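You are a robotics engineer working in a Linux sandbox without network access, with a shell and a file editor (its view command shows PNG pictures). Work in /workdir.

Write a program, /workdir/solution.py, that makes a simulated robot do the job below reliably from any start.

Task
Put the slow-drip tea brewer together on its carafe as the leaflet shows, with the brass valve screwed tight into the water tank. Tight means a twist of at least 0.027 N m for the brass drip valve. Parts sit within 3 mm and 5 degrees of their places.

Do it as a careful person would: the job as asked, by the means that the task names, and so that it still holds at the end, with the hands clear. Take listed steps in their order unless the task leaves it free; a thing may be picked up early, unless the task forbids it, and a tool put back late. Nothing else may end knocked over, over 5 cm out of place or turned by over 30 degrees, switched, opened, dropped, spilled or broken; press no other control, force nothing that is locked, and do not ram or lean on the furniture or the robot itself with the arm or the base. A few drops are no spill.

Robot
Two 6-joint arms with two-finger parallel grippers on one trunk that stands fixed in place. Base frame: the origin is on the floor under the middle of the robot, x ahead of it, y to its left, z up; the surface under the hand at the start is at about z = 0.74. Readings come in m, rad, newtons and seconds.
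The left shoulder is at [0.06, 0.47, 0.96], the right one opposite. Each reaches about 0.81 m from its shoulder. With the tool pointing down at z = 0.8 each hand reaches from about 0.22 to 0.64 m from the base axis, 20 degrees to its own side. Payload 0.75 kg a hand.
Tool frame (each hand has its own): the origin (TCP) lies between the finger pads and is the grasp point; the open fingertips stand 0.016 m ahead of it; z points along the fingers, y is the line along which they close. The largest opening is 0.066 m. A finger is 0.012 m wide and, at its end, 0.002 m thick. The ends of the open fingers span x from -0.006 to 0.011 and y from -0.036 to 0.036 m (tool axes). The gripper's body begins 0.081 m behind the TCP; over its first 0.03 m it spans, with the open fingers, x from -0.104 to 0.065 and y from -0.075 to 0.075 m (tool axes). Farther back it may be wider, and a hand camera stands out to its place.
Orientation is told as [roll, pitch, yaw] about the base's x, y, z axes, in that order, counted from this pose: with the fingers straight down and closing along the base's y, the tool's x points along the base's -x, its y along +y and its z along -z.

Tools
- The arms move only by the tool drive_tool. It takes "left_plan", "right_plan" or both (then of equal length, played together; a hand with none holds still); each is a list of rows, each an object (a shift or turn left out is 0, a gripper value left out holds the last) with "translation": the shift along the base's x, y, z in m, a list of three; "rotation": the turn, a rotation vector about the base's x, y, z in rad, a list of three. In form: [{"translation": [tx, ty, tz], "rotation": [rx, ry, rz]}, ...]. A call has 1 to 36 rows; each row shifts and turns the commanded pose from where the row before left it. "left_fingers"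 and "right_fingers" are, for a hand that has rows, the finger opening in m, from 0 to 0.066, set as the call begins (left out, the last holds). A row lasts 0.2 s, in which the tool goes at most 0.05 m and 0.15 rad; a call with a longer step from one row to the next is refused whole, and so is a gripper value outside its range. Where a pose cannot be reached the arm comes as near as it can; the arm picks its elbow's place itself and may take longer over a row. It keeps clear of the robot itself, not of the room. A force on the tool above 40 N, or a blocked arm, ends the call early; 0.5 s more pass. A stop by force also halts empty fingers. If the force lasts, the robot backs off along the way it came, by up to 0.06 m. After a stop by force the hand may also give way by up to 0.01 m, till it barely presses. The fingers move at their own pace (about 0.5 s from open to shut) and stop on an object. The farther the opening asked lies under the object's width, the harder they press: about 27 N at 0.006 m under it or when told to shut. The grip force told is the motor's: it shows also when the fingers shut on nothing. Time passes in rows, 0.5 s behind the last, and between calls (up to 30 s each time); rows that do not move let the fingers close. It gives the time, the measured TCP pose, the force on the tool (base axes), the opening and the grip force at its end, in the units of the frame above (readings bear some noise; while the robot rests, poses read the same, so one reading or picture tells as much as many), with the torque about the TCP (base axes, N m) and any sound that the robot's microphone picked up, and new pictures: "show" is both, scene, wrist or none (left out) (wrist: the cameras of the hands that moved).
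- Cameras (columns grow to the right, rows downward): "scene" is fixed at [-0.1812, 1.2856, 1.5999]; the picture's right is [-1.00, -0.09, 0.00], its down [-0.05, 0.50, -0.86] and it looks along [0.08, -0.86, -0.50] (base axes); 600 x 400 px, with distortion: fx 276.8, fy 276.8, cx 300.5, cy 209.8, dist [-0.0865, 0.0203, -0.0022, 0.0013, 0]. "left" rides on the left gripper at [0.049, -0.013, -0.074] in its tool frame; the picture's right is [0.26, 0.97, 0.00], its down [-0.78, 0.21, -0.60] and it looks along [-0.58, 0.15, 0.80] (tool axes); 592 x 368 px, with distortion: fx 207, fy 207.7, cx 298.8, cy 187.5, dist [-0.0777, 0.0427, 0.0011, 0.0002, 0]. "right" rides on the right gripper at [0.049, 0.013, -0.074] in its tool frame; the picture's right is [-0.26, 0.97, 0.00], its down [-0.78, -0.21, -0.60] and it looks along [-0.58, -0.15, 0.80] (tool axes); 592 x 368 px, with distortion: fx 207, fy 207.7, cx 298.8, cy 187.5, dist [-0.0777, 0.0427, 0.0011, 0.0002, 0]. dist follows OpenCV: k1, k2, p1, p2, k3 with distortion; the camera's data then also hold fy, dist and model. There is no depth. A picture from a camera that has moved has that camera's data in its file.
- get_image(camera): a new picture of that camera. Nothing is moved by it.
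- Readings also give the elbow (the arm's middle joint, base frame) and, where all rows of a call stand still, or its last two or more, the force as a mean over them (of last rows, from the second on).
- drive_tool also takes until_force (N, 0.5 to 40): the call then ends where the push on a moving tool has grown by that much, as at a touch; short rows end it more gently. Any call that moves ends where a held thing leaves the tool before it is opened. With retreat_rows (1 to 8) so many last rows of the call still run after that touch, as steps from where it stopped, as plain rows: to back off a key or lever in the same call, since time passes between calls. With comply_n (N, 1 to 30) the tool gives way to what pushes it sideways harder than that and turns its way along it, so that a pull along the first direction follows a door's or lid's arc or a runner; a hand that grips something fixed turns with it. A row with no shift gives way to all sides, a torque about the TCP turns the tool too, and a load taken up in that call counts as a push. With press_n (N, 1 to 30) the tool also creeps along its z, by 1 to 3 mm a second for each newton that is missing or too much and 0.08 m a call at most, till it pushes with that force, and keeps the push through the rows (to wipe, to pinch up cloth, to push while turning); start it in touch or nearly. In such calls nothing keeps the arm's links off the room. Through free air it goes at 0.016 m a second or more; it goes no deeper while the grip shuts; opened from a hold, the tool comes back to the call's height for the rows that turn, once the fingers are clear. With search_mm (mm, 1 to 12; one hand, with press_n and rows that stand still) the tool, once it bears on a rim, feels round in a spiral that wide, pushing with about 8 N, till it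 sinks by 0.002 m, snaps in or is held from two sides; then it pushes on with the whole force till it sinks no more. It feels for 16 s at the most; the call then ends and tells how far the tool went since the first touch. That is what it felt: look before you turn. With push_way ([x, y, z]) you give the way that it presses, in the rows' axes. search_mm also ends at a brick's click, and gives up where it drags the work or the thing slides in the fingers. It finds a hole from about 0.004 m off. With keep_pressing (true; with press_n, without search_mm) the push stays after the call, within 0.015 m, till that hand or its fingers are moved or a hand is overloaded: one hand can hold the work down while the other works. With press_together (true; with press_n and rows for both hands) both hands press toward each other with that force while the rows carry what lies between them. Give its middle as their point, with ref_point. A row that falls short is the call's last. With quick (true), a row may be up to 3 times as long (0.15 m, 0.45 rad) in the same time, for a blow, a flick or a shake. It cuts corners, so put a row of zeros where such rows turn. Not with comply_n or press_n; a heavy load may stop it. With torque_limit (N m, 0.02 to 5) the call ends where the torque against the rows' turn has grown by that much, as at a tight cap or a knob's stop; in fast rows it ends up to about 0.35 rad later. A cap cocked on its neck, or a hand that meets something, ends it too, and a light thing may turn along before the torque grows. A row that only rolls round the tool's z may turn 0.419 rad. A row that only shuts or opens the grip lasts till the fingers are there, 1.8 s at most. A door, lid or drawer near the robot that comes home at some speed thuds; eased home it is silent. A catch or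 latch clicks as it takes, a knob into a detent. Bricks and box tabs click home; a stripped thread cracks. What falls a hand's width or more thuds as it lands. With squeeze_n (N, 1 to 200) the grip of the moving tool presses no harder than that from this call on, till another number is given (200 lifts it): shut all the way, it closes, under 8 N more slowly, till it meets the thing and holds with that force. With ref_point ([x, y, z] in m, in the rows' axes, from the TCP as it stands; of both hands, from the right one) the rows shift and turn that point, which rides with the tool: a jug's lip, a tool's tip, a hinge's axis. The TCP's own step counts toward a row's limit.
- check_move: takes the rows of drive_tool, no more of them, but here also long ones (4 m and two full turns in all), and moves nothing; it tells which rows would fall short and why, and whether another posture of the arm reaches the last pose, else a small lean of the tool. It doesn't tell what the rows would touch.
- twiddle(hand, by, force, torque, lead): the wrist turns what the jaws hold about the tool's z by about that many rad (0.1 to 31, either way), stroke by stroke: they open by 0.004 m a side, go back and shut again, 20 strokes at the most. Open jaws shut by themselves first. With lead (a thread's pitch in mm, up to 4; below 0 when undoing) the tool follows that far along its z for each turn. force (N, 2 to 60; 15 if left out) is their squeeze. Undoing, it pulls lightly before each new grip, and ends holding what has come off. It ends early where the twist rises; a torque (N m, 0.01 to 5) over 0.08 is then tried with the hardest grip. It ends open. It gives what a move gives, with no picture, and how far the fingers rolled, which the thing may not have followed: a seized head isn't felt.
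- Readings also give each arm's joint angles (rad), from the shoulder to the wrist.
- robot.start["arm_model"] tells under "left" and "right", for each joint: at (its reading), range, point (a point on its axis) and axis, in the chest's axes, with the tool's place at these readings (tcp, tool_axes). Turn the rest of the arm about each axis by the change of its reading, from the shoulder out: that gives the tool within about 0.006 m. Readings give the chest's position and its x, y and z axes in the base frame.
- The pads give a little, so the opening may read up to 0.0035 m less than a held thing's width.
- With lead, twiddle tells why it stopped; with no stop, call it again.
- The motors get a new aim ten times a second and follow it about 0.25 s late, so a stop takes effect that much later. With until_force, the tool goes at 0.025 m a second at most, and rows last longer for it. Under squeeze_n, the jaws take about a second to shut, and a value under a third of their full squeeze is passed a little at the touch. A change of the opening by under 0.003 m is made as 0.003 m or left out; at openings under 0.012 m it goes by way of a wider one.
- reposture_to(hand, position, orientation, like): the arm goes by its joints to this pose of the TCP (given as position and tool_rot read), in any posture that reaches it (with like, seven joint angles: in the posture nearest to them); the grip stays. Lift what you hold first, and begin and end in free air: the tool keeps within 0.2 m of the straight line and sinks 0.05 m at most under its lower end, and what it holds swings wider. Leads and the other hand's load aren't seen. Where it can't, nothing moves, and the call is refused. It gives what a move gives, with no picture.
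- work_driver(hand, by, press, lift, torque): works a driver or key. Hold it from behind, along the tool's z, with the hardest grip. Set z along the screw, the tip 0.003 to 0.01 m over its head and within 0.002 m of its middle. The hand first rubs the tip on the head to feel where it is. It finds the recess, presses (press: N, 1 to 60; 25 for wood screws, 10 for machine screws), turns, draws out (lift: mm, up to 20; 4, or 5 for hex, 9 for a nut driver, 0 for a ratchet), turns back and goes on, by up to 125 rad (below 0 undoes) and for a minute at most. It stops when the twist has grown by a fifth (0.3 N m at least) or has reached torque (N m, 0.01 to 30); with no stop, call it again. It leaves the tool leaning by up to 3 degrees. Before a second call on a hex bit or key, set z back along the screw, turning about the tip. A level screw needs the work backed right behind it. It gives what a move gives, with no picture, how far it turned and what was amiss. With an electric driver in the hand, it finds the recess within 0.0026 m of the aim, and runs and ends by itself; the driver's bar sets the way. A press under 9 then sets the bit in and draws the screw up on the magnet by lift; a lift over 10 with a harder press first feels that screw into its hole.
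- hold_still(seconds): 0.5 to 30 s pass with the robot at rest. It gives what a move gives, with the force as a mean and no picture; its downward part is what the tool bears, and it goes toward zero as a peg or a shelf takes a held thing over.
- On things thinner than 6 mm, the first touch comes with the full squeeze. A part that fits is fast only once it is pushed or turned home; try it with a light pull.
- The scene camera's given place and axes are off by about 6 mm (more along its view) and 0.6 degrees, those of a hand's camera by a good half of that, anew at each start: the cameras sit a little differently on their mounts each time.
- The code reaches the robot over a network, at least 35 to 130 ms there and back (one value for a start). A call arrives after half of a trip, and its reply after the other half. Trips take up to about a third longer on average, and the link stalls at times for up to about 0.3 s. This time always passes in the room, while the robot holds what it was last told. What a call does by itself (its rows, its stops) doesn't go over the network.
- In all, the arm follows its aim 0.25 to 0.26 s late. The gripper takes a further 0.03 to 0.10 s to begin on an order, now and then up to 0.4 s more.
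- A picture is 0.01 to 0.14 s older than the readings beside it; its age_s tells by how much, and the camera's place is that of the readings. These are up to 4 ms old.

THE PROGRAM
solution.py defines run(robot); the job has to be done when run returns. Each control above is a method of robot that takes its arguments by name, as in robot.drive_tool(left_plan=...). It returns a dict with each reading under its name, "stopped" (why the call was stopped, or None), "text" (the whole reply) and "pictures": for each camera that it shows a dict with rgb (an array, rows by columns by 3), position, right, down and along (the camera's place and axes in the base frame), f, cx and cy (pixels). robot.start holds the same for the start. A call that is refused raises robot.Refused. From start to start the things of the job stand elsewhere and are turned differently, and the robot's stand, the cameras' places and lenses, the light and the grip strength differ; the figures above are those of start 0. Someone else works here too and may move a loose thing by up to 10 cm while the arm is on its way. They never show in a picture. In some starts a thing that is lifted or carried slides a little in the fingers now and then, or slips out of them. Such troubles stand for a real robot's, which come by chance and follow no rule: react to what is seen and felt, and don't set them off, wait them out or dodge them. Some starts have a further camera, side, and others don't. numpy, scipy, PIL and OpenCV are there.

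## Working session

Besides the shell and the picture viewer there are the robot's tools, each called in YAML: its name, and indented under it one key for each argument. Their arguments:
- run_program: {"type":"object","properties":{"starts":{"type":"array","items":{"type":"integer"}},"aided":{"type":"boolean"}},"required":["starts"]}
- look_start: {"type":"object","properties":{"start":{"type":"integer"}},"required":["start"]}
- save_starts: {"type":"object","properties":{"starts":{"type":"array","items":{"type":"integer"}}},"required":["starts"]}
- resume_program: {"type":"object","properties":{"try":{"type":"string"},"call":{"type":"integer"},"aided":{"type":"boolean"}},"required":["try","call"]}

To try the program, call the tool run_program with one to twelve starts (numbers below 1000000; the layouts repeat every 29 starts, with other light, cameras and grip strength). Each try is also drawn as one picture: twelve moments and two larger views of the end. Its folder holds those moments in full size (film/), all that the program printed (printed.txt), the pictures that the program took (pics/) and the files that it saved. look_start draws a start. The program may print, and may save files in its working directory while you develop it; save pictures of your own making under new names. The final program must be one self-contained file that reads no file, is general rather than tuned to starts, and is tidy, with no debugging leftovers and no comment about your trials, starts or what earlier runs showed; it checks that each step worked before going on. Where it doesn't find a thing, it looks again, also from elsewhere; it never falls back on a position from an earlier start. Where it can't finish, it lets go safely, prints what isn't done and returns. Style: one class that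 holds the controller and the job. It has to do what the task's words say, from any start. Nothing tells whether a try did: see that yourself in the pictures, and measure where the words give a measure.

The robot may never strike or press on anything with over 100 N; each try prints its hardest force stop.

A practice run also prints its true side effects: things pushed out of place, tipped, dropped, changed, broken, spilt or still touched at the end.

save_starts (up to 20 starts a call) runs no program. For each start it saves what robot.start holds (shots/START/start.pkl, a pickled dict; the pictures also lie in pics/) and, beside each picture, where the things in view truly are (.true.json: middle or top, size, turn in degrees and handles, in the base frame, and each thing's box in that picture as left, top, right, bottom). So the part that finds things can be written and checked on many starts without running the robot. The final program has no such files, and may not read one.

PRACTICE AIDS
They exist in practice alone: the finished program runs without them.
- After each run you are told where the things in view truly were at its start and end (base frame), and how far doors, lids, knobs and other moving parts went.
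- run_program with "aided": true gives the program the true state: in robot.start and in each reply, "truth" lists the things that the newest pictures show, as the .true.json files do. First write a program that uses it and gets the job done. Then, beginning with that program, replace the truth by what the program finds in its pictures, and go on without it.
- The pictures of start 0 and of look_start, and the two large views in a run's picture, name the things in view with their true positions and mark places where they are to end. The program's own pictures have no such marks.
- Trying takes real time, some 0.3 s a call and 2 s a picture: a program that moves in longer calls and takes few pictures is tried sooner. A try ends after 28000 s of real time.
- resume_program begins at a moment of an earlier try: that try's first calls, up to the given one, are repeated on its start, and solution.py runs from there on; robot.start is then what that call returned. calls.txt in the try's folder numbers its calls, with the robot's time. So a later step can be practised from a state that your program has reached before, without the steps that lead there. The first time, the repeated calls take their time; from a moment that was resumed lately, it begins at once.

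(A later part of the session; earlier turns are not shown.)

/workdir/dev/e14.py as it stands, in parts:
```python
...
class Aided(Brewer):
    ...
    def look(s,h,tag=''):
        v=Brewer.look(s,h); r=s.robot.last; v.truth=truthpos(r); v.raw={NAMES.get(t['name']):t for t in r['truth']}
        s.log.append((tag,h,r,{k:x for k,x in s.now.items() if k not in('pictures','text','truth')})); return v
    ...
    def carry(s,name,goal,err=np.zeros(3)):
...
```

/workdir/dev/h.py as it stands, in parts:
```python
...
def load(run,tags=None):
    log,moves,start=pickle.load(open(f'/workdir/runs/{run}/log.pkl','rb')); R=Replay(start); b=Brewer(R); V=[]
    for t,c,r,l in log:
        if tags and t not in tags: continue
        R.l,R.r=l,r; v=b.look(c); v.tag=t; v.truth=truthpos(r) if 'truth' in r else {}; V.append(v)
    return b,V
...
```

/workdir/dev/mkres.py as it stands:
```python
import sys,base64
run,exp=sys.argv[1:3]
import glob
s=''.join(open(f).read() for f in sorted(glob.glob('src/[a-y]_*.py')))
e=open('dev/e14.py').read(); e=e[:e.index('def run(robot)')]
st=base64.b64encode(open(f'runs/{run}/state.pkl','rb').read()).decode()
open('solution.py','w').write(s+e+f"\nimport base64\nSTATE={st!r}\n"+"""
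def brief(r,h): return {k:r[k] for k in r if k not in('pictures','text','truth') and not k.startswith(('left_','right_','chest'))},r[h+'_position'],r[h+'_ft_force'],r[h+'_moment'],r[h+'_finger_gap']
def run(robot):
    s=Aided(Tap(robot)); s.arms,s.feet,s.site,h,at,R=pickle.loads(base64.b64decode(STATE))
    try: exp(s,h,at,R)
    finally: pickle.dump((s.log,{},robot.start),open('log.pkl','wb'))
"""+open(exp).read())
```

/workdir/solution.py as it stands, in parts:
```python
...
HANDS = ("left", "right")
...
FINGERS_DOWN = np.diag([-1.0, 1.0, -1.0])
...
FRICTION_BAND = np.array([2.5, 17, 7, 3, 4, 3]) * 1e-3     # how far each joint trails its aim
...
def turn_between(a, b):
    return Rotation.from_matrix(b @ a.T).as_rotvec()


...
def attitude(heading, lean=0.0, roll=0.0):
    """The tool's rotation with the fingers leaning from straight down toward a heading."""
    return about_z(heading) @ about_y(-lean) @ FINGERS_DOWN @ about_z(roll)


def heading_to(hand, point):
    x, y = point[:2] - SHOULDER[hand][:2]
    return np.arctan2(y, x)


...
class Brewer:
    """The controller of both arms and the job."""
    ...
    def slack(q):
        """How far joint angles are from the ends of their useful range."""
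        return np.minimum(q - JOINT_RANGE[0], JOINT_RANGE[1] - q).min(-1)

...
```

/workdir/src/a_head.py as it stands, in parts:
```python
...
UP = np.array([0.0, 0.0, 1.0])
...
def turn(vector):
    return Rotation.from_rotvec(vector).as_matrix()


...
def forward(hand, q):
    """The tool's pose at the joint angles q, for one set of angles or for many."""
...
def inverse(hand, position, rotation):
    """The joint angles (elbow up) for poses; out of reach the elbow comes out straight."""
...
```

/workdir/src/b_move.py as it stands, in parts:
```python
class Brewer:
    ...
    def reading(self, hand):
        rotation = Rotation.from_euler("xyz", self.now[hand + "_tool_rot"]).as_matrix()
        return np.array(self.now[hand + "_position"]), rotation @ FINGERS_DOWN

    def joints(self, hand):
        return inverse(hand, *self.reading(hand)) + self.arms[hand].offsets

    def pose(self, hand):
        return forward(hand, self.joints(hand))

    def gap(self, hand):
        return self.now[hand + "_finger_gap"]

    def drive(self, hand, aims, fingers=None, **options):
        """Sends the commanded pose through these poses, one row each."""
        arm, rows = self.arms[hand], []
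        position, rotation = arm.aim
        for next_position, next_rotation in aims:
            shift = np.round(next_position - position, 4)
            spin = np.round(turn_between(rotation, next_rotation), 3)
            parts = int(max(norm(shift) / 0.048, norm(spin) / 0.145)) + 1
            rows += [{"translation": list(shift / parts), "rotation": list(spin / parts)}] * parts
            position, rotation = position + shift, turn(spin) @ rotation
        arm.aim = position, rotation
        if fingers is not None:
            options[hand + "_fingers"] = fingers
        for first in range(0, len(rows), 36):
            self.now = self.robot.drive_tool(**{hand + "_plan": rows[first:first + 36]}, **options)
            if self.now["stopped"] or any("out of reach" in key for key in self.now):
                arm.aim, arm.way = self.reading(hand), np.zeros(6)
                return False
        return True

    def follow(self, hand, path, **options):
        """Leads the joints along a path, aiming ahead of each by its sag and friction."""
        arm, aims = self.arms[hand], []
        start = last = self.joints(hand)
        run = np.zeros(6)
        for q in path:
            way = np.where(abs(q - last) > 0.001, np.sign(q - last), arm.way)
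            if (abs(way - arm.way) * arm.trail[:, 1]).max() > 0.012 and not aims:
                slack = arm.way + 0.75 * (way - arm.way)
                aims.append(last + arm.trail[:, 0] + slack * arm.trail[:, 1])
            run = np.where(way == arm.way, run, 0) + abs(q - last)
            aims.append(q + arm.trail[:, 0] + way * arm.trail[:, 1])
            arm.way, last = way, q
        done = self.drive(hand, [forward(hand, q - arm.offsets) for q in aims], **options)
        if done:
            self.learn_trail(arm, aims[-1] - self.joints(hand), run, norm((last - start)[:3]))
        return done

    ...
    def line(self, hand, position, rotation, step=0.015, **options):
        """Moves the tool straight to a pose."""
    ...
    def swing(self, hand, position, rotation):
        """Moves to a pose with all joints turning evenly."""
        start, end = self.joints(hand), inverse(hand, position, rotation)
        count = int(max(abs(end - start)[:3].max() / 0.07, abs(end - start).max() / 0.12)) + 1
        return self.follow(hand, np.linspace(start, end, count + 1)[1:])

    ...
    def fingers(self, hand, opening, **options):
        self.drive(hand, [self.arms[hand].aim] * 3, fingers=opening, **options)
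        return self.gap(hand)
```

run_program:
  starts: [1,2]
  aided: true

```text
start 1: the program ran to its end; ended at 374 s after 347 calls; force stops 0; side effects: none; picture: runs/020_start1/film.png
truly, at the start (base frame, m): glass carafe middle [0.467, 0.003, 0.784], turned -154.0 degrees; black collar middle [0.329, 0.117, 0.753], turned 15.0 degrees; short glass chamber middle [0.554, -0.357, 0.769], turned -103.0 degrees; steel flower basket middle [0.326, -0.142, 0.763], turned 138.0 degrees; copper shower plate middle [0.458, -0.24, 0.75], turned 141.0 degrees; blue-striped water tank middle [0.587, -0.19, 0.775], turned 87.0 degrees; bamboo lid middle [0.547, 0.181, 0.749], turned -65.0 degrees; brass drip valve middle [0.387, 0.248, 0.803], turned -110.0 degrees; bamboo valve holder middle [0.387, 0.248, 0.751], turned -110.0 degrees; leaflet middle [0.768, 0.006, 0.873], turned -92.0 degrees
truly, at the end (base frame, m): glass carafe middle [0.329, 0.068, 0.784], turned -161.0 degrees; black collar middle [0.344, 0.074, 0.831], turned 13.0 degrees; short glass chamber middle [0.344, 0.074, 0.861], turned -45.0 degrees; steel flower basket middle [0.345, 0.074, 0.881], turned 150.0 degrees; copper shower plate middle [0.345, 0.074, 0.907], turned 164.0 degrees; blue-striped water tank middle [0.345, 0.075, 0.943], turned 122.0 degrees; bamboo lid middle [0.547, 0.181, 0.749], turned -65.0 degrees; brass drip valve middle [0.387, 0.248, 0.803], turned -110.0 degrees; bamboo valve holder middle [0.387, 0.248, 0.751], turned -110.0 degrees; pink-capped rose tube middle [0.184, 0.831, 0.798], turned 20.0 degrees; blue-capped pea flower tube middle [0.128, 0.831, 0.798], turned -25.0 degrees
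 [-4.2  1.3  0. ] gap 0.0568 0.0568 26.8 ([0.331, 0.368, 0.753], [0.74, 0.766], 0)
  lifted ([0.33, 0.369, 0.785], [0.772, 0.799], 0) 0.0568
  hover ([0.346, 0.077, 0.857], [0.844, 0.871], 1) 0.0568 in hand [ 2.3  2.1 27.5] nominal [ 3. -0. 29.]
  down ([0.344, 0.075, 0.831], [0.818, 0.844], 0) miss [ 1.3  1.2 -0.5] [-1.4, 1.5, 7.1]
  placed ([0.344, 0.075, 0.831], [0.818, 0.844], 0) carafe ([0.329, 0.068, 0.784], [0.74, 0.828], 0) goal [342.6  73.4 818. ]
moved chamber
chamber right 0.3 call 187 fit-truth [ 4.8  2.9 -0.1] gap 0.0552 0.0552 26.4 ([0.582, -0.432, 0.77], [0.74, 0.799], 0)
  lifted ([0.584, -0.434, 0.803], [0.773, 0.832], 1) 0.0552
  hover ([0.34, 0.075, 0.886], [0.857, 0.915], 0) 0.0552 in hand [14.3  1.7 49.1] nominal [16. -0. 51.]
  down ([0.344, 0.075, 0.863], [0.833, 0.892], 0) miss [-0.6  0.9  1.1] [-10.9, -19.8, -1.7]
  placed ([0.344, 0.075, 0.861], [0.832, 0.89], 0) carafe ([0.329, 0.068, 0.784], [0.74, 0.828], 0) goal [344.6  73.4 832. ]
basket right 0.3 call 226 fit-truth [ 1.6 -1.5  0.6] gap 0.0548 0.0548 27.1 ([0.325, -0.14, 0.764], [0.74, 0.787], 1)
  lifted ([0.325, -0.141, 0.797], [0.774, 0.82], 1) 0.0548
  hover ([0.34, 0.074, 0.922], [0.898, 0.945], 1) 0.0548 in hand [13.5  1.3 46.2] nominal [14.8 -0.  47.2]
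  down ([0.345, 0.073, 0.884], [0.861, 0.907], 0) miss [ 0.3 -0.1  2.4] [2.4, 6.3, -3.0]
  placed ([0.345, 0.073, 0.881], [0.858, 0.904], 0) carafe ([0.329, 0.068, 0.784], [0.74, 0.828], 0) goal [344.6  73.4 858. ]
plate right 0.42 call 274 fit-truth [ 3.9 -0.1  1. ] gap 0.0548 0.0548 27.5 ([0.458, -0.237, 0.751], [0.74, 0.761], 0)
  lifted ([0.458, -0.236, 0.783], [0.772, 0.794], 0) 0.0548
  hover ([0.34, 0.074, 0.931], [0.92, 0.941], 0) 0.0548 in hand [10.2  1.6 20.2] nominal [ 9.1 -0.  22.7]
  down ([0.346, 0.074, 0.911], [0.9, 0.921], 1) miss [1.6 0.1 2.7] [4.6, 11.2, 11.3]
  placed ([0.346, 0.073, 0.907], [0.897, 0.918], 0) carafe ([0.329, 0.068, 0.784], [0.74, 0.828], 0) goal [344.6  73.4 897. ]
tank right 0.42 call 317 fit-truth [2.9 1.8 0.5] gap 0.0552 0.0552 27.1 ([0.587, -0.189, 0.775], [0.74, 0.81], 0)
  lifted ([0.587, -0.191, 0.807], [0.772, 0.843], 1) 0.0552
  hover ([0.342, 0.073, 0.974], [0.939, 1.009], 0) 0.0552 in hand [26.1  1.1 57.5] nominal [25.8  0.  60.1]
  down ([0.345, 0.075, 0.943], [0.908, 0.978], 0) miss [ 0.2  1.  -0.2] [3.8, 5.7, 10.3]
  placed ([0.345, 0.075, 0.943], [0.908, 0.978], 0) carafe ([0.329, 0.068, 0.784], [0.74, 0.828], 0) goal [344.6  73.4 908. ]
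valve pick at call 347
trouble

start 2: the program ran to its end; ended at 412 s after 380 calls; force stops 0; side effects: none; picture: runs/020_start2/film.png
truly, at the start (base frame, m): glass carafe middle [0.451, -0.157, 0.784], turned 41.0 degrees; black collar middle [0.485, 0.119, 0.753], turned -68.0 degrees; short glass chamber middle [0.401, -0.029, 0.769], turned -32.0 degrees; steel flower basket middle [0.605, 0.124, 0.763], turned -62.0 degrees; copper shower plate middle [0.407, -0.286, 0.75], turned 55.0 degrees; blue-striped water tank middle [0.664, -0.266, 0.775], turned 92.0 degrees; bamboo lid middle [0.548, 0.343, 0.749], turned 4.0 degrees; brass drip valve middle [0.559, 0.24, 0.803], turned -97.0 degrees; bamboo valve holder middle [0.559, 0.24, 0.751], turned -97.0 degrees
truly, at the end (base frame, m): glass carafe middle [0.428, 0.147, 0.784], turned 36.0 degrees; black collar middle [0.413, 0.136, 0.831], turned -66.0 degrees; short glass chamber middle [0.414, 0.136, 0.861], turned -9.0 degrees; steel flower basket middle [0.414, 0.137, 0.881], turned -72.0 degrees; copper shower plate middle [0.414, 0.137, 0.907], turned 85.0 degrees; blue-striped water tank middle [0.414, 0.138, 0.943], turned 158.0 degrees; bamboo lid middle [0.548, 0.343, 0.749], turned 4.0 degrees; brass drip valve middle [0.559, 0.24, 0.803], turned -97.0 degrees; bamboo valve holder middle [0.559, 0.24, 0.751], turned -97.0 degrees; pink-capped rose tube middle [0.234, 0.831, 0.798], turned 20.0 degrees; blue-capped pea flower tube middle [0.178, 0.831, 0.798], turned -25.0 degrees; yellow-capped chamomile tube middle [0.122, 0.831, 0.798], turned -7.0 degrees
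all 184 fit-truth [-0.5 -0.1 -1.7] gap 0.0546 0.0546 33.3 ([0.402, -0.029, 0.769], [0.74, 0.798], 0)
  lifted ([0.402, -0.03, 0.8], [0.771, 0.829], 0) 0.0546
  hover ([0.414, 0.137, 0.889], [0.86, 0.918], 0) 0.0546 in hand [ 8.7 -0.4 51.7] nominal [ 9.6  0.  52.5]
  down ([0.413, 0.137, 0.861], [0.832, 0.89], 0) miss [-1.2 -0.6 -0.2] [3.7, -3.8, 8.8]
  placed ([0.413, 0.137, 0.861], [0.832, 0.89], 0) carafe ([0.428, 0.147, 0.784], [0.74, 0.828], 0) goal [414.7 137.3 832. ]
basket left 0.3 call 222 fit-truth [-0.3  1.2 -2.2] gap 0.0539 0.0539 33.1 ([0.606, 0.125, 0.763], [0.74, 0.786], 0)
  lifted ([0.604, 0.126, 0.791], [0.768, 0.815], 0) 0.0539
  hover ([0.413, 0.138, 0.931], [0.908, 0.954], 0) 0.0539 in hand [16.2 -0.5 47.4] nominal [14.8  0.  47.2]
  down ([0.415, 0.137, 0.881], [0.858, 0.904], 0) miss [ 0.2 -0.4 -0.2] [2.3, -0.6, 7.5]
  placed ([0.414, 0.136, 0.881], [0.858, 0.904], 0) carafe ([0.428, 0.147, 0.784], [0.74, 0.828], 0) goal [414.7 137.3 858. ]
plate right 0 call 270 fit-truth [-0.7 -0.4 -0.9] gap 0.0538 0.0538 32.7 ([0.408, -0.286, 0.751], [0.741, 0.762], 0)
  lifted ([0.405, -0.288, 0.781], [0.77, 0.792], 1) 0.0538
  hover ([0.408, -0.128, 0.78], [0.769, 0.79], 0) 0.0538 in hand [ 4.3 -1.  26.1] nominal [ 3. -0. 24.]
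  down ([0.408, -0.13, 0.751], [0.739, 0.764], 3) miss [0.9 0.5 4.2] [-2.1, -1.4, 8.9]
  placed ([0.408, -0.129, 0.751], [0.74, 0.761], 0) carafe ([0.428, 0.147, 0.784], [0.74, 0.828], 0) goal [ 406. -130.  740.]
plate left 0.54 call 310 fit-truth [ 0.  -0.4 -0.1] gap 0.0538 0.0538 33.0 ([0.411, -0.129, 0.751], [0.74, 0.762], 1)
  lifted ([0.411, -0.128, 0.783], [0.772, 0.794], 1) 0.0538
  hover ([0.415, 0.136, 0.935], [0.92, 0.95], 7) 0.0538 in hand [14.8 -0.9 29.8] nominal [10.7  0.  21.9]
  down ([0.414, 0.139, 0.912], [0.897, 0.926], 6) miss [-0.9  1.1 -0.9] [1.9, -2.1, 5.8]
  placed ([0.414, 0.138, 0.907], [0.897, 0.918], 0) carafe ([0.428, 0.147, 0.784], [0.74, 0.828], 0) goal [414.7 137.3 897. ]
tank right 0.74 call 353 fit-truth [ 1.2 -1.  -1.2] gap 0.0547 0.0547 33.0 ([0.666, -0.266, 0.775], [0.74, 0.811], 0)
  lifted ([0.664, -0.266, 0.808], [0.773, 0.843], 0) 0.0547
  hover ([0.414, 0.136, 0.962], [0.927, 0.998], 1) 0.0547 in hand [42.5 -1.9 51.9] nominal [40.8  0.  50.4]
  down ([0.415, 0.137, 0.946], [0.911, 0.981], 0) miss [0.3 0.5 2.3] [15.6, 26.2, 1.2]
  placed ([0.414, 0.138, 0.943], [0.908, 0.978], 0) carafe ([0.428, 0.147, 0.784], [0.74, 0.828], 0) goal [414.7 137.3 908. ]
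valve pick at call 380
trouble
```

```bash
cd /workdir && cat > dev/x2.py <<'E'
def exp(s,h,goal,R):
    s.go=1
    def valve(h,at,R):
        a=s.arms[h]; print('near',s.robot.n,'q',s.joints(h))
        def tell(tag):
            v=s.look(h,'in valve'); t=v.raw['valve']; k=v.raw['tank']; print(' ',tag,s.robot.n,(s.pose(h)[0]-at)*1e3,s.now[h+'_ft_force'],s.now[h+'_moment'],'V',t['centre'],t['yaw'],t['tilt'],'T',k['centre'],k['yaw'],k['tilt'],s.gap(h))
        s.line(h,at+UP*0.008,R); tell('z8')
        s.line(h,at+UP*0.002,R); tell('z2')
        pickle.dump((s.arms,s.feet,s.site,h,at,R),open('state.pkl','wb'))
        for k in range(6):
            p,Q=a.aim; z=s.reading(h)[1][:,2]
            s.drive(h,[(p,turn(z*0.13*i)@Q) for i in (1,2,3)]); tell('roll')
    s.valve=valve; s.carry('valve',goal)
E
python dev/mkres.py 020_start1 dev/x2.py
```

```text
(no output)
```

resume_program:
  try: "020_start1"
  call: 347
  aided: true

```text
start 1: the program ran to its end; ended at 427 s after 51 calls; force stops 0; side effects: db valve is still touched; picture: runs/021_start1/film.png
truly, at the start (base frame, m): glass carafe middle [0.467, 0.003, 0.784], turned -154.0 degrees; black collar middle [0.329, 0.117, 0.753], turned 15.0 degrees; short glass chamber middle [0.554, -0.357, 0.769], turned -103.0 degrees; steel flower basket middle [0.326, -0.142, 0.763], turned 138.0 degrees; copper shower plate middle [0.458, -0.24, 0.75], turned 141.0 degrees; blue-striped water tank middle [0.587, -0.19, 0.775], turned 87.0 degrees; bamboo lid middle [0.547, 0.181, 0.749], turned -65.0 degrees; brass drip valve middle [0.387, 0.248, 0.803], turned -110.0 degrees; bamboo valve holder middle [0.387, 0.248, 0.751], turned -110.0 degrees; leaflet middle [0.768,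 0.006, 0.873], turned -92.0 degrees
truly, at the end (base frame, m): glass carafe middle [0.329, 0.068, 0.784], turned -161.0 degrees; black collar middle [0.345, 0.074, 0.831], turned 13.0 degrees; short glass chamber middle [0.346, 0.073, 0.861], turned -46.0 degrees; steel flower basket middle [0.347, 0.073, 0.881], turned 149.0 degrees; copper shower plate middle [0.347, 0.074, 0.908], turned 163.0 degrees; blue-striped water tank middle [0.348, 0.073, 0.943], turned 121.0 degrees; bamboo lid middle [0.547, 0.181, 0.749], turned -65.0 degrees; brass drip valve middle [0.348, 0.073, 0.966], turned 96.0 degrees; bamboo valve holder middle [0.386, 0.248, 0.751], turned -110.0 degrees
valve left 0 call 13 fit-truth [0. 0. 0.] gap 0.0144 0.0144 26.7 ([0.388, 0.248, 0.803], [0.751, 0.855], 0)
  lifted ([0.389, 0.249, 0.836], [0.784, 0.888], 0) 0.0144
  hover ([0.347, 0.079, 1.044], [0.992, 1.096], 0) 0.0144 in hand [  1.8   2.9 100. ] nominal [  0.   0. 102.]
near 27 q [-1.   0.5  1.   0.   1.7  0. ]
  z8 30 [-1.4  1.8  8.5] [14.6, -20.5, 6.9] [0.34, 0.12, -0.04] V [0.344, 0.076, 0.971] -130.0 1 T [0.345, 0.075, 0.943] 122.0 0 0.0144
  z2 33 [-0.2  0.4  4.1] [-6.0, 6.9, 2.7] [-0.13, -0.19, 0.03] V [0.345, 0.075, 0.966] -130.0 0 T [0.345, 0.075, 0.943] 121.0 0 0.0144
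  roll 36 [-0.6  0.1  3.9] [-0.5, 0.0, 10.5] [0.34, 0.07, 0.07] V [0.345, 0.075, 0.966] -152.0 0 T [0.345, 0.075, 0.943] 122.0 0 0.0144
  roll 39 [-0.7 -0.4  3.5] [4.3, -6.6, 11.9] [0.16, -0.04, 0.02] V [0.346, 0.075, 0.966] -174.0 0 T [0.346, 0.075, 0.943] 122.0 0 0.0144
  roll 42 [-1.  -0.6  3.4] [-0.8, -1.4, 9.7] [-0.01, -0.1, 0.09] V [0.346, 0.074, 0.966] 163.0 0 T [0.346, 0.074, 0.943] 122.0 0 0.0144
  roll 45 [-0.8 -0.6  3.3] [3.4, -6.7, 13.8] [0.0, -0.04, 0.04] V [0.347, 0.074, 0.966] 141.0 1 T [0.347, 0.074, 0.943] 121.0 0 0.0144
  roll 48 [-0.6 -0.1  3.2] [0.8, -4.0, 11.0] [0.06, -0.08, 0.04] V [0.348, 0.073, 0.966] 119.0 1 T [0.347, 0.073, 0.943] 121.0 1 0.0144
  roll 51 [-0.2  0.3  3.3] [2.8, -5.1, 12.7] [-0.01, -0.06, 0.03] V [0.348, 0.073, 0.966] 96.0 1 T [0.348, 0.073, 0.943] 121.0 1 0.0144
```

```bash
cd /workdir && cat > dev/x3.py <<'E'
def exp(s,h,at,R):
    a=s.arms[h]
    def tell(tag):
        v=s.look(h,'in valve'); t=v.raw['valve']; k=v.raw['tank']; print(' ',tag,s.robot.n,(s.pose(h)[0]-at)*1e3,s.now[h+'_ft_force'],s.now[h+'_moment'],'V',t['centre'],t['yaw'],t['tilt'],'T',k['centre'],k['yaw'],k['tilt'],s.gap(h))
    for k in range(8):
        s.now=s.robot.twiddle(hand=h,by=3.9,lead=0.8,torque=0.05,force=15); print(brief(s.now,h)[0]); s.arms[h].aim=s.reading(h); tell('tw')
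E
python dev/mkres.py 021_start1 dev/x3.py
```

```text
(no output)
```

resume_program:
  try: "021_start1"
  call: 380
  aided: true

```text
start 1: the program ran to its end; ended at 588 s after 24 calls; force stops 0; side effects: none; picture: runs/022_start1/film.png
truly, at the start (base frame, m): glass carafe middle [0.467, 0.003, 0.784], turned -154.0 degrees; black collar middle [0.329, 0.117, 0.753], turned 15.0 degrees; short glass chamber middle [0.554, -0.357, 0.769], turned -103.0 degrees; steel flower basket middle [0.326, -0.142, 0.763], turned 138.0 degrees; copper shower plate middle [0.458, -0.24, 0.75], turned 141.0 degrees; blue-striped water tank middle [0.587, -0.19, 0.775], turned 87.0 degrees; bamboo lid middle [0.547, 0.181, 0.749], turned -65.0 degrees; brass drip valve middle [0.387, 0.248, 0.803], turned -110.0 degrees; bamboo valve holder middle [0.387, 0.248, 0.751], turned -110.0 degrees; leaflet middle [0.768, 0.006, 0.873], turned -92.0 degrees
truly, at the end (base frame, m): glass carafe middle [0.329, 0.068, 0.784], turned -161.0 degrees; black collar middle [0.345, 0.074, 0.831], turned 13.0 degrees; short glass chamber middle [0.345, 0.073, 0.861], turned -46.0 degrees; steel flower basket middle [0.344, 0.073, 0.881], turned 151.0 degrees; copper shower plate middle [0.343, 0.073, 0.907], turned 164.0 degrees; blue-striped water tank middle [0.343, 0.073, 0.943], turned -71.0 degrees; bamboo lid middle [0.547, 0.181, 0.749], turned -65.0 degrees; brass drip valve middle [0.343, 0.073, 0.965], turned 84.0 degrees; bamboo valve holder middle [0.386, 0.248, 0.751], turned -110.0 degrees
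  call 1 twiddle ['stopped: the arm has no room for the strokes']
{'stopped': 'the arm has no room for the strokes', 'time': 441.3, 'fingers rolled': 2.67, 'strokes': 5}
  tw 3 [-2.4 -0.3  4. ] [-0.6, 0.9, -0.1] [-0.11, 0.05, -0.04] V [0.345, 0.073, 0.966] 81.0 0 T [0.345, 0.073, 0.943] 122.0 0 0.0144
  call 4 twiddle ['stopped: the twist at the wrist rose to the torque asked for']
{'stopped': 'the twist at the wrist rose to the torque asked for', 'time': 472.1, 'fingers rolled': 0.035, 'strokes': 3}
  tw 6 [-4.  -1.   8.3] [4.2, -6.6, 3.4] [0.29, 0.17, 0.02] V [0.343, 0.072, 0.966] 79.0 0 T [0.343, 0.072, 0.943] 122.0 0 0.024
{'stopped': None, 'time': 528.6, 'fingers rolled': 3.892, 'strokes': 6}
  tw 9 [-4.8 -0.7 14.5] [-5.1, 5.5, -2.9] [0.0, -0.11, 0.02] V [0.343, 0.072, 0.965] -144.0 0 T [0.343, 0.072, 0.943] 3.0 0 0.025
  call 10 twiddle ['stopped: the force on the tool changed by as much as was asked; the commanded pose is now the measured one']
{'stopped': 'the force on the tool changed by as much as was asked; the commanded pose is now the measured one', 'time': 572.5, 'fingers rolled': 2.286, 'strokes': 2}
  tw 12 [-4.1 -3.5 51.8] [13.2, -21.2, 10.9] [0.26, 0.24, 0.0] V [0.343, 0.073, 0.965] 84.0 0 T [0.343, 0.073, 0.943] -71.0 0 0.0656
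  call 13 twiddle ['stopped: the jaws are shut, and hold nothing']
{'stopped': 'the jaws are shut, and hold nothing', 'time': 578.0, 'fingers rolled': 0.0, 'strokes': 0}
  tw 15 [-4.5 -3.  50.5] [12.0, -18.6, 7.6] [0.19, 0.22, -0.02] V [0.343, 0.073, 0.965] 84.0 0 T [0.343, 0.073, 0.943] -71.0 0 0.0
  call 16 twiddle ['stopped: the jaws are shut, and hold nothing']
{'stopped': 'the jaws are shut, and hold nothing', 'time': 581.1, 'fingers rolled': 0.0, 'strokes': 0}
  tw 18 [-4.6 -2.9 50.9] [6.3, -10.2, 2.4] [0.01, 0.1, -0.04] V [0.343, 0.073, 0.965] 84.0 0 T [0.343, 0.073, 0.943] -71.0 0 0.0
  call 19 twiddle ['stopped: the jaws are shut, and hold nothing']
{'stopped': 'the jaws are shut, and hold nothing', 'time': 584.3, 'fingers rolled': 0.0, 'strokes': 0}
  tw 21 [-4.6 -2.6 51.3] [6.4, -8.4, 2.2] [0.05, 0.07, -0.02] V [0.343, 0.073, 0.965] 84.0 0 T [0.343, 0.073, 0.943] -71.0 0 0.0
  call 22 twiddle ['stopped: the jaws are shut, and hold nothing']
{'stopped': 'the jaws are shut, and hold nothing', 'time': 587.4, 'fingers rolled': 0.0, 'strokes': 0}
  tw 24 [-4.9 -3.  52. ] [5.8, -6.7, 1.2] [0.01, 0.08, -0.01] V [0.343, 0.073, 0.965] 84.0 0 T [0.343, 0.073, 0.943] -71.0 0 0.0
```

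```bash
cd /workdir && tail -3 runs/021_start1/calls.txt | cut -c1-200
```

```text
396 425.5 s drive_tool
397 426.4 s drive_tool
398 426.5 s get_image
```

```bash
cd /workdir && cat > dev/x4.py <<'E'
def exp(s,h,at,R):
    a=s.arms[h]
    def tell(tag):
        v=s.look(h,'in valve'); t=v.raw['valve']; k=v.raw['tank']; print(' ',tag,s.robot.n,(s.pose(h)[0]-at)*1e3,'F',s.now[h+'_ft_force'][2],'M',s.now[h+'_moment'][2],'q6 %.3f %.3f'%(inverse(h,*s.reading(h))[5],inverse(h,*a.aim)[5]),'V',t['centre'],t['yaw'],t['tilt'],'T',k['centre'],k['yaw'],k['tilt'],'rel',(k['yaw']-t['yaw'])%360,s.gap(h))
    def roll(by,step=0.14,**o):
        q=inverse(h,*a.aim); n=int(abs(by)/step)+1
        return s.drive(h,[forward(h,q+[0,0,0,0,0,by*i/n]) for i in range(1,n+1)],**o)
    tell('start')
    for k in range(3):
        roll(0.8); tell('roll')
    for r in range(2):
        s.fingers(h,0.026); tell('open'); roll(-4.8); tell('back'); s.fingers(h,0.0); tell('shut')
        for k in range(6):
            roll(0.8); tell('roll')
E
python dev/mkres.py 021_start1 dev/x4.py
```

```text
(no output)
```

resume_program:
  try: "021_start1"
  call: 380
  aided: true

```text
start 1: the program ran to its end; ended at 485 s after 65 calls; force stops 0; side effects: db valve is still touched; picture: runs/023_start1/film.png
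truly, at the start (base frame, m): glass carafe middle [0.467, 0.003, 0.784], turned -154.0 degrees; black collar middle [0.329, 0.117, 0.753], turned 15.0 degrees; short glass chamber middle [0.554, -0.357, 0.769], turned -103.0 degrees; steel flower basket middle [0.326, -0.142, 0.763], turned 138.0 degrees; copper shower plate middle [0.458, -0.24, 0.75], turned 141.0 degrees; blue-striped water tank middle [0.587, -0.19, 0.775], turned 87.0 degrees; bamboo lid middle [0.547, 0.181, 0.749], turned -65.0 degrees; brass drip valve middle [0.387, 0.248, 0.803], turned -110.0 degrees; bamboo valve holder middle [0.387, 0.248, 0.751], turned -110.0 degrees; leaflet middle [0.768, 0.006, 0.873], turned -92.0 degrees
truly, at the end (base frame, m): glass carafe middle [0.329, 0.068, 0.784], turned -161.0 degrees; black collar middle [0.344, 0.074, 0.831], turned 12.0 degrees; short glass chamber middle [0.345, 0.074, 0.861], turned -47.0 degrees; steel flower basket middle [0.344, 0.074, 0.881], turned 147.0 degrees; copper shower plate middle [0.343, 0.075, 0.907], turned 157.0 degrees; blue-striped water tank middle [0.345, 0.079, 0.954], turned 113.0 degrees; bamboo lid middle [0.547, 0.181, 0.749], turned -65.0 degrees; brass drip valve middle [0.345, 0.077, 0.977], turned -90.0 degrees; bamboo valve holder middle [0.386, 0.248, 0.751], turned -110.0 degrees
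0.0144
  open 14 [-0.4  1.1  4.1] F 0.9 M -0.01 q6 2.397 2.401 V [0.345, 0.076, 0.966] 93.0 0 T [0.345, 0.076, 0.943] 119.0 0 rel 26.0 0.0264
  back 17 [  0.1   1.7 -13.3] F -3.2 M -0.01 q6 -2.405 -2.399 V [0.345, 0.076, 0.966] 93.0 0 T [0.345, 0.076, 0.943] 119.0 0 rel 26.0 0.0264
  shut 20 [ -0.2   2.  -12.2] F -3.0 M -0.02 q6 -2.405 -2.399 V [0.346, 0.076, 0.967] 93.0 1 T [0.346, 0.076, 0.944] 119.0 1 rel 26.0 0.0118
  roll 23 [  0.3  -0.5 -13.3] F 4.3 M 0.04 q6 -1.611 -1.599 V [0.347, 0.073, 0.966] 48.0 1 T [0.347, 0.073, 0.943] 88.0 1 rel 40.0 0.0116
  roll 26 [ -0.1  -0.4 -13.7] F 7.6 M 0.06 q6 -0.803 -0.798 V [0.347, 0.073, 0.966] 3.0 1 T [0.347, 0.073, 0.943] 88.0 1 rel 85.0 0.0116
  roll 29 [ -0.3   1.3 -11.3] F 1.1 M 0.03 q6 0.008 0.002 V [0.346, 0.073, 0.968] -43.0 2 T [0.345, 0.073, 0.946] 66.0 2 rel 109.0 0.0116
  roll 32 [-0.8  2.2 -6.3] F -6.7 M 0.01 q6 0.808 0.803 V [0.344, 0.075, 0.973] -88.0 3 T [0.343, 0.075, 0.951] 21.0 3 rel 109.0 0.0116
  roll 35 [ 0.1  2.3 -4.7] F 0.2 M 0.03 q6 1.606 1.603 V [0.344, 0.076, 0.975] -134.0 4 T [0.343, 0.078, 0.953] -25.0 4 rel 109.0 0.0116
  roll 38 [ 0.   2.5 -4.2] F -4.5 M 0.04 q6 2.399 2.404 V [0.345, 0.078, 0.976] -180.0 5 T [0.344, 0.08, 0.954] -71.0 5 rel 109.0 0.0116
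  open 41 [-0.2  2.3 -3.9] F -4.7 M 0.03 q6 2.399 2.404 V [0.344, 0.074, 0.973] 179.0 8 T [0.344, 0.077, 0.951] -72.0 8 rel 109.0 0.0256
  back 44 [  0.4   1.6 -15.1] F -2.2 M -0.03 q6 -2.401 -2.396 V [0.345, 0.076, 0.966] -178.0 0 T [0.345, 0.076, 0.943] -69.0 0 rel 109.0 0.0256
  shut 47 [ -0.2   1.  -14.6] F -0.2 M 0.02 q6 -2.401 -2.396 V [0.346, 0.075, 0.966] -177.0 1 T [0.346, 0.075, 0.944] -68.0 1 rel 109.0 0.0116
  roll 50 [  0.7  -0.5 -14.6] F 4.8 M 0.04 q6 -1.602 -1.596 V [0.347, 0.073, 0.966] 138.0 2 T [0.347, 0.074, 0.944] -95.0 2 rel 127.0 0.0116
  roll 53 [  0.1  -0.3 -14.8] F 5.0 M 0.02 q6 -0.795 -0.795 V [0.347, 0.073, 0.966] 92.0 2 T [0.347, 0.073, 0.944] -96.0 2 rel 172.0 0.0114
  roll 56 [ -0.2   1.7 -13.5] F -0.4 M 0.02 q6 0.008 0.006 V [0.346, 0.074, 0.968] 47.0 2 T [0.345, 0.075, 0.945] -110.0 2 rel 203.0 0.0114
  roll 59 [-0.4  1.6 -4.3] F -3.5 M 0.0 q6 0.813 0.806 V [0.344, 0.074, 0.977] 1.0 3 T [0.343, 0.074, 0.954] -156.0 3 rel 203.0 0.0114
  roll 62 [ 0.   2.5 -4.5] F -9.0 M 0.03 q6 1.604 1.606 V [0.345, 0.076, 0.977] -45.0 4 T [0.344, 0.077, 0.955] 159.0 4 rel 204.0 0.0114
  roll 65 [ 0.3  2.1 -4.7] F 1.9 M 0.03 q6 2.400 2.407 V [0.345, 0.077, 0.977] -90.0 4 T [0.345, 0.079, 0.954] 113.0 4 rel 203.0 0.0114
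```

```bash
cd /workdir && head -5 runs/023_start1/printed.txt | cut -c1-220; python - <<'E'
import pickle,numpy as np
np.set_printoptions(suppress=True,precision=3,linewidth=200)
log=pickle.load(open('runs/023_start1/log.pkl','rb'))[0]
for t,h,r,l in log: print(l['left_joint angles'],l['left_position'],l['left_ft_force'],l['left_moment'])
E
```

```text
  start 2 [-0.2  0.3  4.1] F 3.1 M 0.05 q6 0.004 -0.001 V [0.345, 0.075, 0.966] -130.0 0 T [0.345, 0.075, 0.943] 121.0 0 rel 251.0 0.0144
  roll 5 [-1.5  1.1  3.6] F 5.1 M 0.07 q6 0.802 0.800 V [0.345, 0.076, 0.966] -175.0 0 T [0.345, 0.076, 0.943] 120.0 0 rel 295.0 0.0144
  roll 8 [-1.7  1.5  3.6] F -2.6 M 0.01 q6 1.596 1.600 V [0.346, 0.076, 0.966] 139.0 1 T [0.346, 0.076, 0.943] 119.0 1 rel 340.0 0.0144
  roll 11 [-0.6  1.   4. ] F -1.4 M 0.01 q6 2.396 2.401 V [0.347, 0.075, 0.967] 93.0 2 T [0.347, 0.075, 0.944] 118.0 2 rel 25.0 0.0144
  open 14 [-0.4  1.1  4.1] F 0.9 M -0.01 q6 2.397 2.401 V [0.345, 0.076, 0.966] 93.0 0 T [0.345, 0.076, 0.943] 119.0 0 rel 26.0 0.0264
[0.958, 0.468, 0.0, 1.058, -0.012, 1.599, -0.007] [0.3446, 0.0689, 1.0149] [-5.5, 7.0, 3.1] [-0.16, -0.18, 0.05]
[0.96, 0.476, 0.0, 1.045, -0.012, 1.62, -0.803] [0.3433, 0.0698, 1.0143] [-3.3, 3.3, 5.1] [0.08, -0.08, 0.07]
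[0.963, 0.485, 0.0, 1.031, -0.023, 1.637, -1.597] [0.3431, 0.0702, 1.0143] [-11.5, 15.3, -2.6] [-0.49, -0.24, 0.01]
[0.969, 0.494, 0.0, 1.018, -0.038, 1.646, -2.398] [0.3441, 0.0696, 1.0147] [-11.5, 15.4, -1.4] [-0.48, -0.14, 0.01]
[0.97, 0.494, 0.0, 1.016, -0.042, 1.648, -2.398] [0.3443, 0.0697, 1.0148] [1.1, -1.4, 0.9] [-0.06, 0.11, -0.01]
[0.974, 0.499, 0.0, 1.066, -0.056, 1.6, 2.405] [0.3449, 0.0703, 0.9975] [-0.4, 1.6, -3.2] [-0.07, -0.04, -0.01]
[0.974, 0.497, 0.0, 1.063, -0.056, 1.607, 2.405] [0.3446, 0.0706, 0.9986] [-6.8, 9.7, -3.0] [-0.26, -0.25, -0.02]
[0.974, 0.496, 0.0, 1.07, -0.049, 1.588, 1.611] [0.3451, 0.068, 0.9975] [8.0, -13.4, 4.3] [0.16, 0.01, 0.04]
[0.967, 0.494, 0.0, 1.075, -0.03, 1.583, 0.803] [0.3447, 0.0682, 0.997] [11.3, -18.3, 7.6] [0.38, 0.11, 0.06]
[0.96, 0.492, 0.0, 1.07, -0.016, 1.597, -0.009] [0.3445, 0.0699, 0.9994] [3.1, -4.5, 1.1] [0.36, 0.14, 0.03]
[0.956, 0.492, 0.0, 1.052, -0.012, 1.62, -0.808] [0.344, 0.0709, 1.0043] [-8.9, 12.5, -6.7] [-0.3, -0.25, 0.01]
[0.96, 0.506, 0.0, 1.023, -0.023, 1.648, -1.606] [0.3449, 0.071, 1.0059] [-1.4, 2.5, 0.2] [0.33, 0.18, 0.03]
[0.967, 0.508, 0.0, 1.019, -0.04, 1.653, -2.4] [0.3448, 0.0711, 1.0065] [-6.0, 10.7, -4.5] [0.11, -0.07, 0.04]
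[0.967, 0.508, 0.0, 1.018, -0.04, 1.653, -2.4] [0.3446, 0.0709, 1.0068] [-7.7, 9.9, -4.7] [0.06, -0.09, 0.03]
[0.974, 0.503, 0.0, 1.065, -0.058, 1.602, 2.4] [0.3452, 0.0701, 0.9957] [1.4, -1.2, -2.2] [-0.01, 0.1, -0.03]
[0.974, 0.503, 0.0, 1.065, -0.054, 1.602, 2.4] [0.3446, 0.0696, 0.9961] [-1.0, 1.6, -0.2] [-0.05, -0.16, 0.02]
[0.974, 0.499, 0.0, 1.07, -0.049, 1.588, 1.6] [0.3455, 0.068, 0.9962] [10.5, -14.6, 4.8] [0.22, 0.04, 0.04]
[0.965, 0.494, 0.0, 1.08, -0.03, 1.58, 0.794] [0.3449, 0.0683, 0.9959] [9.1, -15.9, 5.0] [0.25, -0.02, 0.02]
[0.958, 0.492, 0.0, 1.077, -0.014, 1.592, -0.009] [0.3446, 0.0703, 0.9972] [1.6, -4.4, -0.4] [0.33, 0.12, 0.02]
[0.956, 0.494, 0.0, 1.044, -0.009, 1.625, -0.813] [0.3444, 0.0703, 1.0063] [-5.8, 6.6, -3.5] [-0.04, -0.06, 0.0]
[0.96, 0.503, 0.0, 1.03, -0.024, 1.641, -1.606] [0.3448, 0.0711, 1.0062] [-12.4, 17.8, -9.0] [-0.38, -0.17, 0.03]
[0.967, 0.508, 0.0, 1.019, -0.038, 1.649, -2.4] [0.3451, 0.0707, 1.006] [0.8, -1.9, 1.9] [0.37, 0.13, 0.03]
```

```bash
cd /workdir && cat > dev/e15.py <<'E'
np.set_printoptions(suppress=True,precision=3,linewidth=200)
def run(robot):
    s=Brewer(robot)
    for h in HANDS[:1]:
        a=s.arms[h]
        def roll(by,step=0.14,**o):
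            q=inverse(h,*a.aim); n=int(abs(by)/step)+1
            s.drive(h,[forward(h,q+[0,0,0,0,0,by*i/n]) for i in range(1,n+1)],**o); print(by,inverse(h,*s.reading(h))-inverse(h,*a.aim),(s.reading(h)[0]-a.aim[0])*1e3)
        print(s.now[h+'_tool_rot'],s.now[h+'_position'])
        for by in (0.01,1.57,-1.57,-1.57,1.57): roll(by)
        p=np.array([0.35,0.2,1.02]); R=attitude(-0.5,0.1)
        s.now=robot.reposture_to(hand=h,position=list(p),orientation=list(Rotation.from_matrix(R@FINGERS_DOWN.T).as_euler('xyz'))); a.aim=p,R; print(s.now['time'],s.now['stopped'])
        for by in (0.01,1.57,-1.57,-1.57,1.57): roll(by)
E
cat src/[a-y]_*.py dev/e15.py > solution.py
```

```text
(no output)
```

run_program:
  starts: [1,2]
  aided: true

```text
start 1: the program ran to its end; ended at 28 s after 11 calls; force stops 0; side effects: none; picture: runs/024_start1/film.png
truly, at the start (base frame, m): glass carafe middle [0.467, 0.003, 0.784], turned -154.0 degrees; black collar middle [0.329, 0.117, 0.753], turned 15.0 degrees; short glass chamber middle [0.554, -0.357, 0.769], turned -103.0 degrees; steel flower basket middle [0.326, -0.142, 0.763], turned 138.0 degrees; copper shower plate middle [0.458, -0.24, 0.75], turned 141.0 degrees; blue-striped water tank middle [0.587, -0.19, 0.775], turned 87.0 degrees; bamboo lid middle [0.547, 0.181, 0.749], turned -65.0 degrees; brass drip valve middle [0.387, 0.248, 0.803], turned -110.0 degrees; bamboo valve holder middle [0.387, 0.248, 0.751], turned -110.0 degrees; leaflet middle [0.768, 0.006, 0.873], turned -92.0 degrees
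truly, at the end (base frame, m): glass carafe middle [0.467, 0.003, 0.784], turned -154.0 degrees; black collar middle [0.329, 0.117, 0.753], turned 15.0 degrees; short glass chamber middle [0.554, -0.357, 0.769], turned -103.0 degrees; steel flower basket middle [0.326, -0.142, 0.763], turned 138.0 degrees; copper shower plate middle [0.458, -0.24, 0.75], turned 141.0 degrees; blue-striped water tank middle [0.587, -0.19, 0.775], turned 87.0 degrees; bamboo lid middle [0.547, 0.181, 0.749], turned -65.0 degrees; brass drip valve middle [0.387, 0.248, 0.803], turned -110.0 degrees; bamboo valve holder middle [0.387, 0.248, 0.751], turned -110.0 degrees
[0.012, 0.009, -0.001] [0.3469, 0.0705, 0.9762]
0.01 [-0.    -0.001  0.001  0.002 -0.002 -0.006] [0.3 0.1 0. ]
1.57 [ 0.008  0.007 -0.025 -0.022  0.035  0.005] [-1.4  0.7  4.2]
-1.57 [ 0.004  0.006 -0.006 -0.006  0.001  0.011] [ 1.4 -0.6 -1.1]
-1.57 [-0.008  0.007 -0.027  0.023  0.037 -0.001] [-0.2  1.7  4.8]
1.57 [-0.004  0.006 -0.002  0.003  0.001 -0.003] [-0.7 -0.8 -2.3]
14.5 None
0.01 [ 0.001  0.034  0.005 -0.002 -0.004 -0.009] [  1.   -1.2 -14.9]
1.57 [ 0.     0.033  0.005  0.001 -0.001 -0.001] [  0.7  -0.2 -14.6]
-1.57 [0.001 0.03  0.007 0.001 0.001 0.007] [  0.2   0.6 -14.1]
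-1.57 [0.    0.029 0.006 0.004 0.001 0.006] [  0.4   0.7 -13.6]
1.57 [ 0.001  0.029  0.005 -0.001  0.001 -0.005] [  0.4   0.1 -13.3]

start 2: the program ran to its end; ended at 27 s after 11 calls; force stops 0; side effects: none; picture: runs/024_start2/film.png
truly, at the start (base frame, m): glass carafe middle [0.451, -0.157, 0.784], turned 41.0 degrees; black collar middle [0.485, 0.119, 0.753], turned -68.0 degrees; short glass chamber middle [0.401, -0.029, 0.769], turned -32.0 degrees; steel flower basket middle [0.605, 0.124, 0.763], turned -62.0 degrees; copper shower plate middle [0.407, -0.286, 0.75], turned 55.0 degrees; blue-striped water tank middle [0.664, -0.266, 0.775], turned 92.0 degrees; bamboo lid middle [0.548, 0.343, 0.749], turned 4.0 degrees; brass drip valve middle [0.559, 0.24, 0.803], turned -97.0 degrees; bamboo valve holder middle [0.559, 0.24, 0.751], turned -97.0 degrees
truly, at the end (base frame, m): glass carafe middle [0.451, -0.157, 0.784], turned 41.0 degrees; black collar middle [0.485, 0.119, 0.753], turned -68.0 degrees; short glass chamber middle [0.401, -0.029, 0.769], turned -32.0 degrees; steel flower basket middle [0.605, 0.124, 0.763], turned -62.0 degrees; copper shower plate middle [0.407, -0.286, 0.75], turned 55.0 degrees; blue-striped water tank middle [0.664, -0.266, 0.775], turned 92.0 degrees; bamboo lid middle [0.548, 0.343, 0.749], turned 4.0 degrees; brass drip valve middle [0.559, 0.24, 0.803], turned -97.0 degrees; bamboo valve holder middle [0.559, 0.24, 0.751], turned -97.0 degrees
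[0.012, 0.007, 0.0] [0.2811, 0.0732, 1.0603]
0.01 [-0.     0.001 -0.002  0.001  0.002 -0.005] [0.  0.1 0. ]
1.57 [ 0.008  0.004 -0.017 -0.023  0.029  0.002] [-2.   1.9  3.3]
-1.57 [ 0.001  0.003 -0.004  0.002 -0.     0.005] [ 1.3 -0.4 -0.2]
-1.57 [-0.007  0.007 -0.024  0.02   0.035 -0.001] [-0.6  2.4  3.9]
1.57 [-0.003  0.01  -0.008  0.004  0.004 -0.005] [ 0.2 -1.6 -2. ]
14.3 None
0.01 [-0.002  0.036 -0.001  0.001  0.003 -0.009] [  0.7  -1.6 -14. ]
1.57 [-0.001  0.035  0.     0.001  0.007 -0.007] [  0.2  -0.3 -14. ]
-1.57 [-0.001  0.033  0.002 -0.002  0.     0.006] [  0.4  -1.1 -13.7]
-1.57 [-0.001  0.033  0.003  0.001  0.003  0.007] [  0.2  -0.3 -14. ]
1.57 [ 0.     0.031  0.004  0.     0.002 -0.01 ] [  0.3  -0.1 -13.7]
```

```bash
cd /workdir && python - <<'E'
s=open('src/b_move.py').read()
old=s[s.index("        for next_position, next_rotation in aims:"):s.index("        arm.aim = position, rotation\n        if fingers")]
new='''        for next_position, next_rotation in aims:
            shift, spin = next_position - position, turn_between(rotation, next_rotation)
            parts = int(max(norm(shift) / 0.048, norm(spin) / 0.145)) + 1
            shift, spin = np.round(shift / parts, 4), np.round(spin / parts, 3)
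            rows += [{"translation": list(shift), "rotation": list(spin)}] * parts
            position, rotation = position + parts * shift, turn(parts * spin) @ rotation
'''
s=s.replace(old,new)
s=s.replace('''    def follow(self''','''    def anchor(self, hand):
        """Makes the commanded pose known again by giving it outright; only in free air."""
        arm = self.arms[hand]
        position, rotation = forward(hand, inverse(hand, *self.reading(hand)) + arm.trail[:, 0])
        position = np.round(position, 4)
        angles = np.round(Rotation.from_matrix(rotation @ FINGERS_DOWN).as_euler("xyz"), 3)
        self.now = self.robot.reposture_to(hand=hand, position=list(position), orientation=list(angles))
        arm.aim = position, Rotation.from_euler("xyz", angles).as_matrix() @ FINGERS_DOWN
        arm.way = np.zeros(6)

    def follow(self''')
open('src/b_move.py','w').write(s)
E
cat > dev/e16.py <<'E'
import pickle
def run(robot):
    s=Brewer(robot); rng=np.random.default_rng(0); L=[]
    for h in HANDS:
        a=s.arms[h]; sg=1 if h=='left' else -1; a.trail[1,0]=-0.03; s.anchor(h)
    s.swing('right',np.array([0.3,-0.55,1.08]),attitude(0))
    for h in HANDS:
        a=s.arms[h]; sg=1 if h=='left' else -1
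        def go(q,n,tag):
            q0=inverse(h,*a.aim); m0=inverse(h,*s.reading(h))
            ok=s.drive(h,[forward(h,x) for x in np.linspace(q0,q,n+1)[1:]])
            L.append((h,tag,n,q0,inverse(h,*a.aim),m0,inverse(h,*s.reading(h)),ok))
            if not ok: s.anchor(h)
        for k in range(14):
            while True:
                p=np.array([rng.uniform(0.3,0.58),sg*rng.uniform(0.0,0.4),rng.uniform(0.93,1.03)]); R=attitude(heading_to(h,p)+rng.uniform(-0.5,0.5),rng.uniform(0,0.6),rng.uniform(-1,1)*(k%2)); q=inverse(h,p,R)
                if s.slack(q)>0.15: break
            go(q,int(abs(q-inverse(h,*a.aim)).max()/0.1)+2,'big')
            for j in range(5):
                go(inverse(h,*a.aim)+rng.choice([-1,1],6)*(2*FRICTION_BAND+rng.uniform(0.001,0.012,6)),[1,2,4][j%3],'rev')
                d=np.sign(L[-1][4]-L[-1][3])
                go(inverse(h,*a.aim)+d*rng.uniform(0.001,0.008,6),1,'on')
        s.swing(h,np.array([0.3,0.55*sg,1.08]),attitude(0))
    pickle.dump(L,open('L.pkl','wb'))
E
cat src/[a-y]_*.py dev/e16.py > solution.py
```

```text
(no output)
```

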